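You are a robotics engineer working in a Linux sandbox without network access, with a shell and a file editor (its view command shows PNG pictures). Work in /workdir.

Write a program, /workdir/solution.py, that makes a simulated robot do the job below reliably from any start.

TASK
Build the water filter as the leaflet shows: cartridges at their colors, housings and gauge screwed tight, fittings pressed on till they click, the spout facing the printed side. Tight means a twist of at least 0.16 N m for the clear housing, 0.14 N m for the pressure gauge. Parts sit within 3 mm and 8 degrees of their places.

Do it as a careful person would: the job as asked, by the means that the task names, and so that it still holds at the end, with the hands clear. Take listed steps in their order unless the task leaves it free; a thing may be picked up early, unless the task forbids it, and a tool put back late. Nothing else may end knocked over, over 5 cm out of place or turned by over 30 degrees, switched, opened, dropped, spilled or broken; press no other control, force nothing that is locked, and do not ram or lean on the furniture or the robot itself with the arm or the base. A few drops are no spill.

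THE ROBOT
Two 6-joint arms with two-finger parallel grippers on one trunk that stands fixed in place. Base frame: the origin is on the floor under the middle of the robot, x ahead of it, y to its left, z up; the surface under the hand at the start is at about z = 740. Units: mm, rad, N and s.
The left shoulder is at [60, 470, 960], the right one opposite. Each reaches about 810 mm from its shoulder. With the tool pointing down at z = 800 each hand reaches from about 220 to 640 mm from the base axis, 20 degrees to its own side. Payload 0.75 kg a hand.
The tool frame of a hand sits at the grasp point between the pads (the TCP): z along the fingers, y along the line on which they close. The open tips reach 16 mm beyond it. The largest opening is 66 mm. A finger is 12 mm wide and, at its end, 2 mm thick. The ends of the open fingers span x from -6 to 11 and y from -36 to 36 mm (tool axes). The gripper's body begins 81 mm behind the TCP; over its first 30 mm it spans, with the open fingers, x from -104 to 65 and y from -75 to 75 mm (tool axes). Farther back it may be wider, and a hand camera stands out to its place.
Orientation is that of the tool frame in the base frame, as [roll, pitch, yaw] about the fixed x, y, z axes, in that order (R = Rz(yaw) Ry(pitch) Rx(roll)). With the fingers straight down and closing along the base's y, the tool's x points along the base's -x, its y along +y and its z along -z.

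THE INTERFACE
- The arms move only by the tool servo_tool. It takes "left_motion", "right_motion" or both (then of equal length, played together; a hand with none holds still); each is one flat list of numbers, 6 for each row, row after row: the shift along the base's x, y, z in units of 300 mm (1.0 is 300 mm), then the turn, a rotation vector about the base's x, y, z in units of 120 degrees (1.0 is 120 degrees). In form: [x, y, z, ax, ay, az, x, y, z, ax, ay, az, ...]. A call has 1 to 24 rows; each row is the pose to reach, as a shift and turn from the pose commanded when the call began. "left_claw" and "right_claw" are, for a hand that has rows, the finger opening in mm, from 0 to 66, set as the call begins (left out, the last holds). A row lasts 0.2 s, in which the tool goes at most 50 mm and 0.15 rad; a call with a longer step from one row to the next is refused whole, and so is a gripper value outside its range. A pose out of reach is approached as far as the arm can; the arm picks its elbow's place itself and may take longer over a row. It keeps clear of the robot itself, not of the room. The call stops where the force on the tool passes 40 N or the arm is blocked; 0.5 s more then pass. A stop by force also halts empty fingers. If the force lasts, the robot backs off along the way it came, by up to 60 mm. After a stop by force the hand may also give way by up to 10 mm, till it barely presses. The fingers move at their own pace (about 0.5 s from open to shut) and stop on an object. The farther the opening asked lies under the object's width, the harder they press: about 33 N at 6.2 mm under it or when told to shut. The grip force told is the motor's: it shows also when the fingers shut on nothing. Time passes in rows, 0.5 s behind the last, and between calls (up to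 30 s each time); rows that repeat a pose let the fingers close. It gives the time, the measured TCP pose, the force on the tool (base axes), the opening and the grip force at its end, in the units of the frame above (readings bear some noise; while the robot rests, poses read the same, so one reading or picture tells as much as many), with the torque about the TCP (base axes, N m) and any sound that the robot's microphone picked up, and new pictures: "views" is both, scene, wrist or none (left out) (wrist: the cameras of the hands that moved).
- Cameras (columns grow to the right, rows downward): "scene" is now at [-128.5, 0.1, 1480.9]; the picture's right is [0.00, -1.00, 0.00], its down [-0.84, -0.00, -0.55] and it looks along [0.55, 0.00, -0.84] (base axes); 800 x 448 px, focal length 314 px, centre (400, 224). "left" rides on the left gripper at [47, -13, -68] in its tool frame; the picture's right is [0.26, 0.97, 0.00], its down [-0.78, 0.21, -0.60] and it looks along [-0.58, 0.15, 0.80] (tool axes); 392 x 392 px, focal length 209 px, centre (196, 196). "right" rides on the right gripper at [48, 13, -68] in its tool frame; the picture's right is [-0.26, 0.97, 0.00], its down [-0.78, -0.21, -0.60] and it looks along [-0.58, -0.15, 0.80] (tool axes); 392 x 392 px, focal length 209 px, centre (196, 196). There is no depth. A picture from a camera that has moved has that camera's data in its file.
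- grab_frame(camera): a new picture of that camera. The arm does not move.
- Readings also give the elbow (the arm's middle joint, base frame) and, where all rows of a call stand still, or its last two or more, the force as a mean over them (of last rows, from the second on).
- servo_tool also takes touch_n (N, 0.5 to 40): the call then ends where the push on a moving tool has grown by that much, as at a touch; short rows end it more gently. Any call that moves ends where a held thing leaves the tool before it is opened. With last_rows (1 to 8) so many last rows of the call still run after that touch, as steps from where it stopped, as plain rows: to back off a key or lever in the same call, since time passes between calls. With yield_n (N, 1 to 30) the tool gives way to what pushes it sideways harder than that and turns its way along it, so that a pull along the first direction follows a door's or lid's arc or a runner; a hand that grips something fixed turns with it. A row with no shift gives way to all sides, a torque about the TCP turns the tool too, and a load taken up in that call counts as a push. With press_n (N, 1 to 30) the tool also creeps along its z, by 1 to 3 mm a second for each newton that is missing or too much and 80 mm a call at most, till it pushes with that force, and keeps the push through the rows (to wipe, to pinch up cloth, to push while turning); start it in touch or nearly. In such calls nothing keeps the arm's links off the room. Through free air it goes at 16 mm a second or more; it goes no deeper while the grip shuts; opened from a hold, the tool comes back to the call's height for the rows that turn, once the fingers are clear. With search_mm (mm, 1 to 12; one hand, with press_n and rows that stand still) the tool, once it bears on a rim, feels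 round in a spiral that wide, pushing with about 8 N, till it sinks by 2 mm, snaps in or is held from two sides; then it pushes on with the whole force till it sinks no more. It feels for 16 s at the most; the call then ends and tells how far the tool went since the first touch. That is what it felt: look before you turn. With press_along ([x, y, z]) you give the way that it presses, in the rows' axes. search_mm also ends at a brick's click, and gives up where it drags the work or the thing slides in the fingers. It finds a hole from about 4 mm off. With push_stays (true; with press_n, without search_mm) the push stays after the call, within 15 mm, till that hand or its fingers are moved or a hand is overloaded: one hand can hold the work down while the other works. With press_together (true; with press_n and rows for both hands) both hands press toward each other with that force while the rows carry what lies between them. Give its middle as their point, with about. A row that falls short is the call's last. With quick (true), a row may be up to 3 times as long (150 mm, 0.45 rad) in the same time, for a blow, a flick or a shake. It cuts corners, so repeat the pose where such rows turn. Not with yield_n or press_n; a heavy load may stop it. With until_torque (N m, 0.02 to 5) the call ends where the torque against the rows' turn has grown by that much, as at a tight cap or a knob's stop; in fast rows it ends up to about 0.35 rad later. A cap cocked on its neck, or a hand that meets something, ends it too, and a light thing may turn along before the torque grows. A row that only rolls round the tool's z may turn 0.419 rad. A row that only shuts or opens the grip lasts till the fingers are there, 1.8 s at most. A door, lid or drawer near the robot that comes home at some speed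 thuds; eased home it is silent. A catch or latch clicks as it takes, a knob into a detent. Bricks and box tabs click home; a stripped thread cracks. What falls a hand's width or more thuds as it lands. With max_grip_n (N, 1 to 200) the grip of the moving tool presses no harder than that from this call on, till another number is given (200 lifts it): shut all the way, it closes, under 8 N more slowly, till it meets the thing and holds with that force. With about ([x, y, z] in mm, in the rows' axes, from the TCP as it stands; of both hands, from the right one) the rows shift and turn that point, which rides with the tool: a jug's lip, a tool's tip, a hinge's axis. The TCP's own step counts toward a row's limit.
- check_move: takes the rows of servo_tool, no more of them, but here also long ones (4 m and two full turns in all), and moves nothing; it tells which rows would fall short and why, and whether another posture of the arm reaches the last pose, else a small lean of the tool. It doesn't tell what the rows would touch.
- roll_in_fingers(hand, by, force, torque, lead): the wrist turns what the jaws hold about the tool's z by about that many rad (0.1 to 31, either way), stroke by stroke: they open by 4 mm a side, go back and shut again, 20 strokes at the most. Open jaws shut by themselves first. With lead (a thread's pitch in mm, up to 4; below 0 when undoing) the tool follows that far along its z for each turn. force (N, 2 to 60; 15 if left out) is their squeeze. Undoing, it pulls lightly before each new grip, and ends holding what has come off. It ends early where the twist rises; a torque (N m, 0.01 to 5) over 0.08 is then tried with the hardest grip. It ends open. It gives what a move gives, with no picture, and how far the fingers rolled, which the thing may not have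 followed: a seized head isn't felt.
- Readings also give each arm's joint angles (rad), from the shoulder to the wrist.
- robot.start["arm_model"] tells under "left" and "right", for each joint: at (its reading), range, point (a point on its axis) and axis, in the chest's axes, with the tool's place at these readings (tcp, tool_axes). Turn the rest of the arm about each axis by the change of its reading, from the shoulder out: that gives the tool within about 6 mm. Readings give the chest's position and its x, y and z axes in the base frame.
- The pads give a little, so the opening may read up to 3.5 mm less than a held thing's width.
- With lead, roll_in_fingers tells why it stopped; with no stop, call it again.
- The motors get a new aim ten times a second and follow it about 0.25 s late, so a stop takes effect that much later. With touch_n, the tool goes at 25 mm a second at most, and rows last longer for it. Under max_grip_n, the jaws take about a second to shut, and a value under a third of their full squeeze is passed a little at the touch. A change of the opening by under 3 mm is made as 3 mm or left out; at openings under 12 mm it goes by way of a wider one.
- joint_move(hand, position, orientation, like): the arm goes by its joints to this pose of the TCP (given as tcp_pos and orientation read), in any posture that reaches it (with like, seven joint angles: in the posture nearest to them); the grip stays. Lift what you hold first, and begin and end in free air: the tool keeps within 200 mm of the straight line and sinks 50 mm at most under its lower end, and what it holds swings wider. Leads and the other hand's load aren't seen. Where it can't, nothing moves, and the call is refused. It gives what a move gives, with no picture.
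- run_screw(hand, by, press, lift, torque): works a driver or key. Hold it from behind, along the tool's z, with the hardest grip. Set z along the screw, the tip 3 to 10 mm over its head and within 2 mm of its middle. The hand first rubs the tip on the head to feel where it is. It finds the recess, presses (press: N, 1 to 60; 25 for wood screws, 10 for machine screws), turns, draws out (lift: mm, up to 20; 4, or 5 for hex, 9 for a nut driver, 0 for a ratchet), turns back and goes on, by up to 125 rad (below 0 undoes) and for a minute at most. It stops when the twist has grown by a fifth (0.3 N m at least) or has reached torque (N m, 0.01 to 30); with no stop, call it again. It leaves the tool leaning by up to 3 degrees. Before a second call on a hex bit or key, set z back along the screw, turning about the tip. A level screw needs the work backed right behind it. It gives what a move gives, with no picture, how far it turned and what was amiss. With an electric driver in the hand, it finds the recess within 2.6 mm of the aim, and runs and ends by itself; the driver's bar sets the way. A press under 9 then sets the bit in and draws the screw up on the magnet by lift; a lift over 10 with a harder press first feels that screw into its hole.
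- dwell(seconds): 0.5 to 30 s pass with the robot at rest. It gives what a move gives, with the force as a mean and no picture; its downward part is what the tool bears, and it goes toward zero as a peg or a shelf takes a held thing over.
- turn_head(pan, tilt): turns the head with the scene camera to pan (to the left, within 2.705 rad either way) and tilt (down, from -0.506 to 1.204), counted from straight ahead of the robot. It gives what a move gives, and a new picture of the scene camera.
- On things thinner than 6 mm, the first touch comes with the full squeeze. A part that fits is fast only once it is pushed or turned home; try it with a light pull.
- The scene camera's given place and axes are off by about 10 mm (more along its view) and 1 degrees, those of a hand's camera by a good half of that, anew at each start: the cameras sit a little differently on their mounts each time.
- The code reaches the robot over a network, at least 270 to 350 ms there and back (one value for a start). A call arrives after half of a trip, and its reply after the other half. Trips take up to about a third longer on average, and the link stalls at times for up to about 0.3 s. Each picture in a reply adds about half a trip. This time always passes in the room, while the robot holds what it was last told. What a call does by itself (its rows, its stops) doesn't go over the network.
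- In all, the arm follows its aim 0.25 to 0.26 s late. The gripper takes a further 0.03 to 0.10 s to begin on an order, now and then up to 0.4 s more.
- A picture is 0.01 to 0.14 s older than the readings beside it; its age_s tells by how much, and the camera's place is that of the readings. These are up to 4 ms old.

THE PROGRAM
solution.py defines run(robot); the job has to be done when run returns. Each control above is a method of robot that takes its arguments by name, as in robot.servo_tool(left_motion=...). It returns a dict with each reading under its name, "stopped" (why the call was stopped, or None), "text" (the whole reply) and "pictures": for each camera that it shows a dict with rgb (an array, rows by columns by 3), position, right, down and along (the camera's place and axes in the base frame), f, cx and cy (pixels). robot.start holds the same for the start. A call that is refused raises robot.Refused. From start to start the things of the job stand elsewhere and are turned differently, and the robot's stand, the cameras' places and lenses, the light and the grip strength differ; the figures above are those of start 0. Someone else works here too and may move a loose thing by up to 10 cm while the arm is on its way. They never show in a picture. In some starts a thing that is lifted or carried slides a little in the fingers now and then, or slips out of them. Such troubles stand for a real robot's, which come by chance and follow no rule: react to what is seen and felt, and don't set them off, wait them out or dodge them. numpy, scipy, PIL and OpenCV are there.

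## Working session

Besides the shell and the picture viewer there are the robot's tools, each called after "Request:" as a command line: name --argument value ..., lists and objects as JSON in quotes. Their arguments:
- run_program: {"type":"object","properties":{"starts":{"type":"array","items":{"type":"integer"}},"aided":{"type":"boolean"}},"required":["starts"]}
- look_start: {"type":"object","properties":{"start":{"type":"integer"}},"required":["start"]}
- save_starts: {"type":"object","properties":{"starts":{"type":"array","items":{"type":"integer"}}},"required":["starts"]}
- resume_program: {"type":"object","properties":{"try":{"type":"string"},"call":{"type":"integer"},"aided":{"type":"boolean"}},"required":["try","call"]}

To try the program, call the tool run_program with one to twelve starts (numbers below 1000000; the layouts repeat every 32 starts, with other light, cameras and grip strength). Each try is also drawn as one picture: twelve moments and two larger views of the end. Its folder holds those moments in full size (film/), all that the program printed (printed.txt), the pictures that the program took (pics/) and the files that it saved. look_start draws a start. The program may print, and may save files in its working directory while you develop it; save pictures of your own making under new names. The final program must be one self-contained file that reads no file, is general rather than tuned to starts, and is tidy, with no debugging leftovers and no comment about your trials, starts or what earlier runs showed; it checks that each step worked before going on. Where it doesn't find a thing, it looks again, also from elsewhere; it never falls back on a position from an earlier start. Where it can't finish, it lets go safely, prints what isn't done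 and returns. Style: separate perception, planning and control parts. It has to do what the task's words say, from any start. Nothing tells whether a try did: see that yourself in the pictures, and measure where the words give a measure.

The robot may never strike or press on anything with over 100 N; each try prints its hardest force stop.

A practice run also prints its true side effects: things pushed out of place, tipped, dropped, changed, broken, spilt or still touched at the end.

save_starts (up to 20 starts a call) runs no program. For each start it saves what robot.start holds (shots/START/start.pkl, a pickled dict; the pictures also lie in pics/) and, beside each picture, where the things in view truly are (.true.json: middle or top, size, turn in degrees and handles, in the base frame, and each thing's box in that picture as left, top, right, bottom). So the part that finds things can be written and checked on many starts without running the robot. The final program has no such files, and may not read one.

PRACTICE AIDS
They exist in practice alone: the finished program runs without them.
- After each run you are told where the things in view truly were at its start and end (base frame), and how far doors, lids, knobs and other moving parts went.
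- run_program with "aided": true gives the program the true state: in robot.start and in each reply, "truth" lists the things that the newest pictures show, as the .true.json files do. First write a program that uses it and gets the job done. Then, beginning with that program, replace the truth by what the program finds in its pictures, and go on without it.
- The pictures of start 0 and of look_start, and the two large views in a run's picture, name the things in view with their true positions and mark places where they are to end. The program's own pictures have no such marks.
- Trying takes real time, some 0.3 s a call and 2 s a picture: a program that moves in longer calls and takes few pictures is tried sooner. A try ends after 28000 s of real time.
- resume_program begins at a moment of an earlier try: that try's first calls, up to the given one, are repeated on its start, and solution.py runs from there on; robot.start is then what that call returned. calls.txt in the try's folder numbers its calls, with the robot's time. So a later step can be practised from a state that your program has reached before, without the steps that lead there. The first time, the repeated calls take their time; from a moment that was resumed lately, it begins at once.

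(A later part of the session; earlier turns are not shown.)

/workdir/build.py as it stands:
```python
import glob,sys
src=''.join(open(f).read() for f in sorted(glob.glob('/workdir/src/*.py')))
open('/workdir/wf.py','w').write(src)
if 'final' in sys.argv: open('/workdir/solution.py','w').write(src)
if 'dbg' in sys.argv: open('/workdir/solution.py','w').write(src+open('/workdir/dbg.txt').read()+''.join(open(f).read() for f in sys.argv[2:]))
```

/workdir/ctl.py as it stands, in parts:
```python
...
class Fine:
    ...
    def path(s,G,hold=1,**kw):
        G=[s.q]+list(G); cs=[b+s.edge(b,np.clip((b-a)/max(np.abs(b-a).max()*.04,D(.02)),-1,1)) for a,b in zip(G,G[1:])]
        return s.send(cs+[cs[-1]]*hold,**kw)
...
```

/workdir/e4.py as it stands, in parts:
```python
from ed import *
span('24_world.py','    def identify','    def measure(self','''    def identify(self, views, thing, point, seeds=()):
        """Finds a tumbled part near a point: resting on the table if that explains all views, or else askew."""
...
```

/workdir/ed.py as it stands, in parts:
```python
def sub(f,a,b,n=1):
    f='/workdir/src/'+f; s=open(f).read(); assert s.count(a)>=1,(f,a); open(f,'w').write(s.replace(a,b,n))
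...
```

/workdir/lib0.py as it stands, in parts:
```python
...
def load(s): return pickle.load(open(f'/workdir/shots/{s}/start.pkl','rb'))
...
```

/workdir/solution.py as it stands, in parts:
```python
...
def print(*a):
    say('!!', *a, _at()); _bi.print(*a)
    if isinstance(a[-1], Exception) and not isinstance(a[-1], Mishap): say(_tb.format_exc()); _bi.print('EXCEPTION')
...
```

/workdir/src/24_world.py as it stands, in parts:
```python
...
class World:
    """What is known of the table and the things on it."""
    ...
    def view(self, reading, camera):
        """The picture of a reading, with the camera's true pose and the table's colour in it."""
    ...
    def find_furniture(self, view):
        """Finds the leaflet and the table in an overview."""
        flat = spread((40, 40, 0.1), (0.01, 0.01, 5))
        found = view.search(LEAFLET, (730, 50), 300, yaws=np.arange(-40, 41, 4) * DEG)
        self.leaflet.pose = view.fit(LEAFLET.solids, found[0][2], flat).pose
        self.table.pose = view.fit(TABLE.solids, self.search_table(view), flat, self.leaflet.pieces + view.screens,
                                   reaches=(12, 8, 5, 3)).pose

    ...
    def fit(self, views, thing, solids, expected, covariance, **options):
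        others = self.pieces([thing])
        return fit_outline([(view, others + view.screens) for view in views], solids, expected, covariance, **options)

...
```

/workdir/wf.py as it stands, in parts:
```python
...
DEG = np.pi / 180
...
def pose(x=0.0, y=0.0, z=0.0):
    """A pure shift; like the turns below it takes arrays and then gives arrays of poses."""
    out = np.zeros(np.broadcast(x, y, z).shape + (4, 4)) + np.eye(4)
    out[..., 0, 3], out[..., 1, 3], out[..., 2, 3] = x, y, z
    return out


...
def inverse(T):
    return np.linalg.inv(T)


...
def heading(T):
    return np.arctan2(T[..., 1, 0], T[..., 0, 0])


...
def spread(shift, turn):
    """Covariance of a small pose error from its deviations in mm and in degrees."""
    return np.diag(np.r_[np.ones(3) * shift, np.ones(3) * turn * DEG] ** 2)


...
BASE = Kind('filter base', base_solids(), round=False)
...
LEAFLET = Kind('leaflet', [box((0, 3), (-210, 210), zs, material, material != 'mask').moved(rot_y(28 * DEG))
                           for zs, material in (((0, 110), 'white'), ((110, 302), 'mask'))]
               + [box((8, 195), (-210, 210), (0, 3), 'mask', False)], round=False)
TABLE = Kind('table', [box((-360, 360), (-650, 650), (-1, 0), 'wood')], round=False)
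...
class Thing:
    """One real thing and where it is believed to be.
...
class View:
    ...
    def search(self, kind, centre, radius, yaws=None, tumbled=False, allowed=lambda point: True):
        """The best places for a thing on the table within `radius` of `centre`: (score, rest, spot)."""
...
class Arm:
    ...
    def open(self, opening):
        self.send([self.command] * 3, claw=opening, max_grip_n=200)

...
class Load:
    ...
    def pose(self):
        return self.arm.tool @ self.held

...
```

View /workdir/v/a.png

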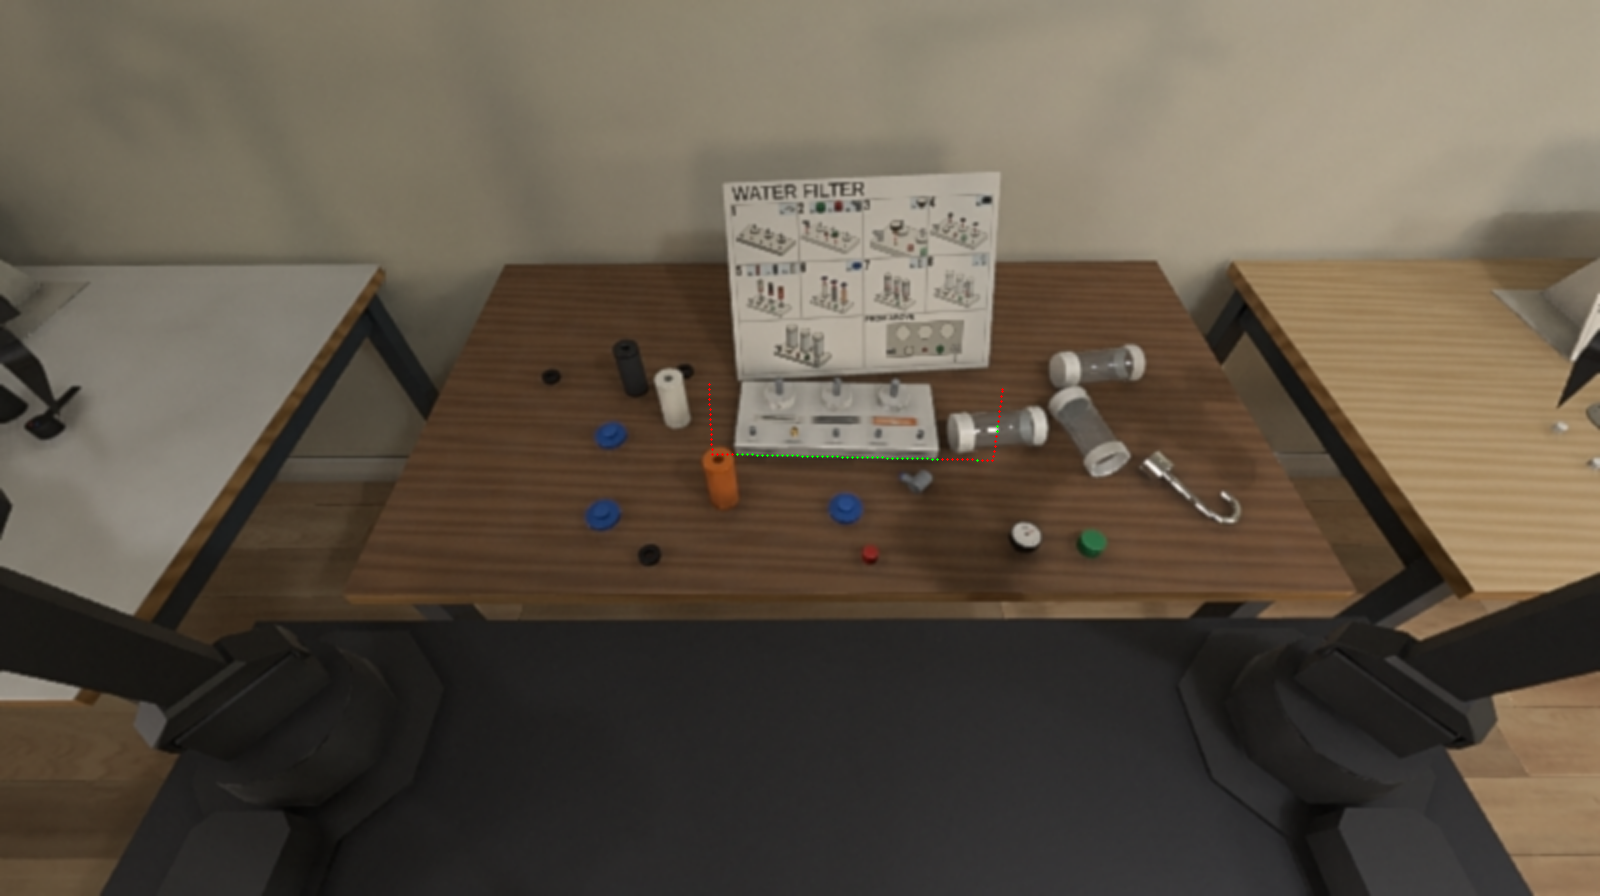

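```bash
cd /workdir; python3 - <<'EOF'
from ed import *
sub('24_world.py','''        self.leaflet.pose = view.fit(LEAFLET.solids, found[0][2], flat).pose
''','''        fits = [(score, view.fit(LEAFLET.solids, spot, flat)) for score, _, spot in found]
        self.leaflet.pose = max(fits, key=lambda item: item[0] + item[1].share * min(1, item[1].points / 50))[1].pose
''')
EOF
cat > t203.py <<'EOF'
from dv import *
import json,re
from PIL import Image
seen=set();rows=[]
runs=sorted(glob.glob('runs/0[3-5]*_start*'),reverse=True)
part=int(sys.argv[1])
for r in runs:
    s=int(r.split('start')[-1])
    if s in seen or s%2!=part: continue
    F=sorted((int(re.search(r'/(\d+)_scene',f).group(1)),f) for f in glob.glob(r+'/pics/*_scene.png'))
    F=[f for n,f in F if 0<n<15]
    if not F or not os.path.exists(r+'/pics/000_left.json'): continue
    seen.add(s)
    p=json.load(open(F[0][:-3]+'json')); p['rgb']=np.array(Image.open(F[0]).convert('RGB'))
    W=World.__new__(World); W.table=Thing(TABLE); W.leaflet=Thing(LEAFLET); W.base=Thing(BASE); W.parts=[]; W.wood={}
    class C:
        scene_camera=staticmethod(campose)
    W.calibration=C
    v=W.view({'pictures':{'scene':p}},'scene')
    t0=time.time(); W.find_furniture(v); dt=time.time()-t0
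    flat=spread((40,40,.1),(.01,.01,5))
    f=v.fit(LEAFLET.solids,W.leaflet.pose,flat); ft=v.fit(TABLE.solids,W.table.pose,flat,W.leaflet.pieces+v.screens,reaches=(5,3))
    rel=inverse(W.table.pose)@W.leaflet.pose
    print(s,s%32,W.leaflet.pose[:2,3].round(),round(heading(W.leaflet.pose)/DEG),'share %.2f n%d'%(f.share,f.points),'table %.2f'%ft.share,W.table.pose[:2,3].round(),'rel',rel[:2,3].round(),'%.1fs'%dt,flush=True)
EOF
python3 build.py; (python3 t203.py 0 > o0.txt 2>&1 & python3 t203.py 1 > o1.txt 2>&1; wait); cat o0.txt o1.txt | sort -k2,2n -k1,1n | cut -c1-120
```

```text
0 0 [679. 126.] 3 share 0.77 n57 table 0.53 [571. 114.] rel [109.  12.] 0.5s
32 0 [674.  89.] 4 share 0.95 n70 table 0.49 [557.  55.] rel [118.  32.] 0.6s
128 0 [662.  92.] 3 share 0.77 n65 table 0.44 [537.  59.] rel [125.  34.] 0.7s
224 0 [665. 145.] 2 share 0.96 n70 table 0.47 [549. 146.] rel [116.   2.] 0.6s
1 1 [729. 147.] 4 share 0.96 n66 table 0.41 [655.  49.] rel [76. 98.] 0.6s
33 1 [720. 120.] 3 share 0.95 n63 table 0.41 [633.  27.] rel [86. 94.] 0.6s
129 1 [736. 140.] 2 share 0.94 n62 table 0.42 [663.  54.] rel [72. 87.] 0.6s
225 1 [752. 138.] 2 share 0.76 n56 table 0.27 [662.  61.] rel [88. 80.] 0.6s
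2 2 [731. 153.] 2 share 0.83 n70 table 0.29 [619. 157.] rel [112.  -4.] 0.5s
34 2 [700. 128.] 4 share 1.00 n67 table 0.38 [602. 118.] rel [99.  8.] 0.6s
66 2 [712. 120.] 3 share 1.00 n63 table 0.51 [603. 117.] rel [109.   5.] 0.6s
130 2 [686. 143.] 2 share 0.83 n62 table 0.52 [580. 139.] rel [107.   5.] 0.6s
226 2 [706. 148.] 3 share 0.83 n72 table 0.51 [607. 169.] rel [ 99. -21.] 0.6s
3 3 [657.  88.] 8 share 1.00 n88 table 0.61 [557.  28.] rel [99. 61.] 0.5s
35 3 [659.  50.] 10 share 1.00 n63 table 0.47 [556. -31.] rel [106.  77.] 0.6s
131 3 [645.  53.] 8 share 0.82 n71 table 0.52 [535. -27.] rel [110.  81.] 0.6s
227 3 [690.  61.] 8 share 0.96 n74 table 0.35 [596.  -2.] rel [93. 65.] 0.6s
4 4 [709. 216.] -10 share 0.97 n63 table 0.20 [604. 137.] rel [104.  80.] 0.5s
68 4 [732. 196.] -12 share 0.98 n51 table 0.50 [621. 116.] rel [110.  81.] 0.6s
132 4 [695. 160.] -11 share 1.00 n62 table 0.55 [590.  72.] rel [104.  88.] 0.6s
5 5 [690.  76.] 1 share 0.81 n63 table 0.45 [580. 105.] rel [109. -30.] 0.5s
37 5 [759.  95.] 0 share 0.82 n54 table 0.33 [673. 196.] rel [ 87. -99.] 0.6s
133 5 [756.  91.] 0 share 0.88 n57 table 0.35 [669. 170.] rel [ 88. -79.] 0.6s
6 6 [ 656. -124.] 6 share 1.00 n82 table 0.54 [555. -24.] rel [102. -99.] 0.5s
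38 6 [ 685. -110.] 7 share 0.83 n70 table 0.22 [600. -29.] rel [ 84. -82.] 0.5s
134 6 [ 656. -105.] 5 share 0.98 n79 table 0.46 [559.  12.] rel [  99. -115.] 0.6s
7 7 [591.  20.] -4 share 0.83 n58 table 0.54 [510.  -2.] rel [81. 22.] 0.6s
71 7 [617.  21.] -3 share 0.85 n56 table 0.49 [539.  -1.] rel [79. 22.] 0.6s
135 7 [629.  31.] -3 share 0.83 n63 table 0.53 [552.  13.] rel [77. 18.] 0.6s
8 8 [676. 101.] -2 share 0.83 n68 table 0.28 [617.  89.] rel [59. 12.] 0.5s
40 8 [620. 119.] -2 share 0.82 n72 table 0.50 [536.  62.] rel [84. 56.] 0.6s
136 8 [673. 116.] 0 share 1.00 n69 table 0.30 [609.  64.] rel [65. 50.] 0.6s
9 9 [763.  31.] -9 share 1.00 n65 table 0.27 [643.  22.] rel [120.  11.] 0.6s
73 9 [783.  32.] -10 share 0.82 n55 table 0.28 [667.  32.] rel [116.   3.] 0.6s
137 9 [781.  11.] -9 share 1.00 n60 table 0.26 [658.  -4.] rel [123.  16.] 0.6s
10 10 [ 660. -124.] 4 share 0.78 n52 table 0.49 [568. -17.] rel [  93. -107.] 0.6s
74 10 [ 715. -141.] 4 share 0.83 n58 table 0.31 [620. -21.] rel [  95. -119.] 0.6s
138 10 [ 698. -146.] 3 share 0.79 n57 table 0.23 [612.  -4.] rel [  91. -138.] 0.6s
11 11 [679.  34.] -5 share 0.94 n65 table 0.62 [574. -21.] rel [105.  55.] 0.6s
43 11 [663.  41.] -5 share 0.94 n68 table 0.63 [558. -12.] rel [106.  52.] 0.6s
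139 11 [683.  51.] -5 share 0.78 n59 table 0.48 [585.  12.] rel [98. 39.] 0.6s
12 12 [696.  66.] 0 share 0.82 n66 table 0.29 [607.  66.] rel [89. -0.] 0.5s
44 12 [675.  44.] -1 share 0.83 n60 table 0.52 [582.  41.] rel [93.  3.] 0.5s
140 12 [688.  43.] -2 share 1.00 n72 table 0.42 [591.  32.] rel [98. 12.] 0.6s
204 12 [643.  48.] 0 share 1.00 n65 table 0.47 [533.  27.] rel [110.  19.] 0.6s
45 13 [716.  60.] 8 share 0.78 n67 table 0.26 [622.   5.] rel [94. 55.] 0.6s
141 13 [776.  59.] 8 share 0.78 n51 table 0.33 [703.  18.] rel [74. 40.] 0.6s
205 13 [701.  22.] 8 share 0.95 n76 table 0.41 [598. -42.] rel [103.  64.] 0.6s
14 14 [631. -46.] 10 share 0.94 n77 table 0.51 [577. -16.] rel [ 53. -30.] 0.5s
78 14 [652. -43.] 10 share 0.83 n53 table 0.32 [610.  16.] rel [ 41. -59.] 0.6s
142 14 [653. -44.] 10 share 0.82 n58 table 0.29 [617.  33.] rel [ 37. -77.] 0.5s
206 14 [652. -40.] 12 share 0.83 n53 table 0.32 [612.  18.] rel [ 39. -59.] 0.7s
15 15 [615.  96.] -6 share 0.83 n72 table 0.57 [522.  11.] rel [92. 86.] 0.5s
47 15 [611. 111.] -7 share 1.00 n66 table 0.54 [505.   7.] rel [103. 106.] 0.6s
143 15 [595. 120.] -6 share 1.00 n79 table 0.61 [491.  12.] rel [104. 108.] 0.6s
207 15 [619.  96.] -5 share 0.83 n63 table 0.48 [529.  -8.] rel [ 92. 102.] 0.8s
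16 16 [674. 165.] -1 share 0.91 n67 table 0.51 [582. 111.] rel [91. 56.] 0.5s
48 16 [653. 171.] -2 share 1.00 n71 table 0.48 [547. 115.] rel [104.  59.] 0.6s
144 16 [643. 164.] 0 share 1.00 n68 table 0.45 [542. 110.] rel [100.  54.] 0.6s
208 16 [664. 162.] 1 share 1.00 n64 table 0.52 [570.  90.] rel [95. 70.] 0.7s
17 17 [736. 227.] -5 share 0.96 n52 table 0.36 [649. 177.] rel [87. 50.] 0.6s
81 17 [726. 234.] -6 share 0.96 n50 table 0.37 [620. 179.] rel [105.  57.] 0.6s
145 17 [706. 194.] -7 share 0.94 n51 table 0.50 [603. 136.] rel [101.  62.] 0.6s
209 17 [699. 179.] -3 share 0.88 n64 table 0.36 [607.  95.] rel [92. 83.] 0.6s
18 18 [578. -89.] 4 share 0.82 n67 table 0.40 [481.  24.] rel [  98. -112.] 0.5s
50 18 [594. -81.] 3 share 1.00 n67 table 0.50 [510.  19.] rel [ 88. -97.] 0.6s
82 18 [625. -64.] 5 share 0.82 n70 table 0.44 [551.  39.] rel [  74. -103.] 0.6s
146 18 [622. -98.] 5 share 0.84 n76 table 0.55 [548.  -7.] rel [ 73. -92.] 0.6s
210 18 [589. -87.] 4 share 0.83 n64 table 0.54 [499.  -9.] rel [ 91. -77.] 0.7s
19 19 [635. 112.] 4 share 1.00 n86 table 0.51 [542. 102.] rel [94.  8.] 0.5s
51 19 [637. 104.] 2 share 0.82 n65 table 0.54 [535.  95.] rel [102.  10.] 0.6s
83 19 [621. 103.] 4 share 0.81 n54 table 0.52 [516.  80.] rel [105.  21.] 0.6s
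147 19 [696. 128.] 3 share 0.83 n57 table 0.26 [617. 134.] rel [79. -7.] 0.7s
211 19 [633. 113.] 3 share 0.83 n54 table 0.46 [532. 101.] rel [101.  12.] 0.6s
20 20 [607.   4.] -2 share 0.77 n69 table 0.48 [537.  21.] rel [ 70. -18.] 0.5s
52 20 [606.  12.] -3 share 0.92 n81 table 0.53 [537.  41.] rel [ 69. -29.] 0.5s
84 20 [616.   9.] -2 share 0.80 n67 table 0.57 [560.  47.] rel [ 57. -39.] 0.5s
148 20 [652.  20.] -1 share 0.81 n54 table 0.34 [600.  60.] rel [ 51. -41.] 0.7s
212 20 [652.   5.] -1 share 0.81 n52 table 0.33 [603.  43.] rel [ 48. -39.] 0.6s
21 21 [703. 247.] -8 share 0.94 n66 table 0.42 [601. 159.] rel [104.  86.] 0.5s
85 21 [709. 240.] -11 share 0.95 n62 table 0.35 [592. 173.] rel [117.  68.] 0.6s
149 21 [699. 209.] -9 share 0.95 n52 table 0.46 [585. 154.] rel [114.  53.] 0.6s
213 21 [711. 242.] -11 share 0.93 n52 table 0.46 [599. 175.] rel [110.  70.] 0.6s
22 22 [628. 114.] -6 share 1.00 n76 table 0.55 [552. -13.] rel [ 75. 128.] 0.5s
54 22 [647. 135.] -6 share 0.83 n62 table 0.52 [580.  14.] rel [ 65. 122.] 0.5s
86 22 [644. 109.] -6 share 1.00 n67 table 0.56 [569. -20.] rel [ 74. 129.] 0.6s
150 22 [628. 139.] -5 share 0.83 n72 table 0.67 [554.  20.] rel [ 75. 119.] 0.6s
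214 22 [600. 107.] -5 share 0.82 n55 table 0.44 [507. -40.] rel [ 92. 148.] 0.6s
23 23 [745. -80.] 10 share 0.85 n66 table 0.35 [638. -42.] rel [107. -37.] 0.5s
87 23 [737. -70.] 10 share 0.82 n59 table 0.39 [619. -11.] rel [118. -58.] 0.6s
151 23 [785. -90.] 10 share 0.91 n63 table 0.27 [671. -36.] rel [116. -49.] 0.5s
215 23 [821. -79.] 11 share 0.89 n49 table 0.33 [729. -16.] rel [ 92. -61.] 0.6s
24 24 [607. -50.] -3 share 0.82 n53 table 0.43 [495. -63.] rel [112.  13.] 0.6s
56 24 [676.  -9.] -3 share 0.83 n69 table 0.48 [591.  29.] rel [ 85. -39.] 0.6s
88 24 [694. -30.] -4 share 0.84 n66 table 0.24 [623. -19.] rel [ 71. -10.] 0.6s
216 24 [605.  -7.] -4 share 0.81 n65 table 0.50 [496.  -5.] rel [109.   1.] 0.7s
25 25 [694. 152.] -11 share 0.95 n58 table 0.34 [594.  83.] rel [98. 71.] 0.5s
57 25 [698. 156.] -9 share 0.93 n57 table 0.24 [602.  84.] rel [95. 73.] 0.6s
89 25 [666. 151.] -8 share 0.94 n68 table 0.58 [559.  69.] rel [107.  81.] 0.6s
217 25 [694. 133.] -10 share 0.94 n60 table 0.29 [597.  57.] rel [96. 77.] 0.6s
26 26 [733.  58.] -1 share 0.79 n49 table 0.31 [644. -52.] rel [ 91. 108.] 0.6s
58 26 [714.  64.] -1 share 0.93 n71 table 0.31 [610. -57.] rel [103. 122.] 0.5s
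90 26 [750.  43.] 0 share 0.76 n51 table 0.24 [667. -59.] rel [88. 98.] 0.6s
218 26 [696.  52.] -2 share 0.95 n62 table 0.44 [599. -76.] rel [ 96. 128.] 0.6s
27 27 [762.  59.] -9 share 1.00 n74 table 0.47 [646.  40.] rel [116.  18.] 0.5s
91 27 [767.  56.] -10 share 0.82 n54 table 0.38 [643.  48.] rel [124.   7.] 0.7s
219 27 [791.  55.] -10 share 0.82 n54 table 0.24 [667.  37.] rel [123.  20.] 0.6s
28 28 [706.  18.] 2 share 0.83 n59 table 0.26 [617.   9.] rel [90. 10.] 0.5s
92 28 [680.  36.] 3 share 0.86 n67 table 0.38 [594.  19.] rel [87. 16.] 0.6s
220 28 [701.  -4.] 0 share 0.83 n70 table 0.41 [606. -12.] rel [95. 10.] 0.6s
29 29 [645. -42.] -6 share 0.82 n70 table 0.50 [541. -13.] rel [104. -26.] 0.5s
61 29 [631. -45.] -6 share 1.00 n76 table 0.42 [532.  16.] rel [101. -59.] 0.6s
93 29 [647. -36.] -4 share 1.00 n66 table 0.48 [549.  13.] rel [ 98. -50.] 0.6s
221 29 [688. -74.] -5 share 0.83 n52 table 0.30 [611.  -4.] rel [ 78. -69.] 0.6s
30 30 [ 657. -100.] 5 share 0.99 n76 table 0.37 [609. -64.] rel [ 48. -37.] 0.5s
62 30 [653. -97.] 4 share 0.99 n70 table 0.50 [602. -54.] rel [ 51. -43.] 0.6s
94 30 [639. -95.] 3 share 1.00 n86 table 0.39 [588. -45.] rel [ 52. -49.] 0.6s
222 30 [ 681. -102.] 4 share 0.81 n61 table 0.32 [617. -51.] rel [ 64. -52.] 0.6s
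31 31 [649. 129.] 0 share 0.83 n67 table 0.38 [592. 114.] rel [58. 14.] 0.6s
63 31 [634. 159.] 0 share 0.96 n76 table 0.59 [570. 161.] rel [63. -2.] 0.6s
95 31 [629. 153.] 0 share 1.00 n66 table 0.66 [564. 153.] rel [65. -0.] 0.7s
223 31 [626. 174.] -1 share 0.96 n86 table 0.52 [558. 187.] rel [ 69. -12.] 0.6s
```

```bash
cd /workdir && python3 build.py final && python3 lint.py | tail -20; cp solution.py final_058.py; wc -l solution.py; cp -r src src_058
```

```text
unused local arc ring_solids
unused local grid edge_offsets
unused local angles right_end
unused local z right_end
unused local others fit
unused local solids askew
unused local blur askew
unused local doubt askew
unused local tilts grasps_of
unused local top pushes_of
unused local behind pushes_of
unused local hand grasp_costs
unused local last hemmed_in
unused local poses base_costs
unused local relief base_costs
unused local here base_grasp
unused local start send
unused local postures plan
attrs? {'from_euler', 'simplices', 'as_matrix', 'equations', 'as_rotvec', 'as_euler', 'Refused', 'from_matrix'}
long []
2650 solution.py
```

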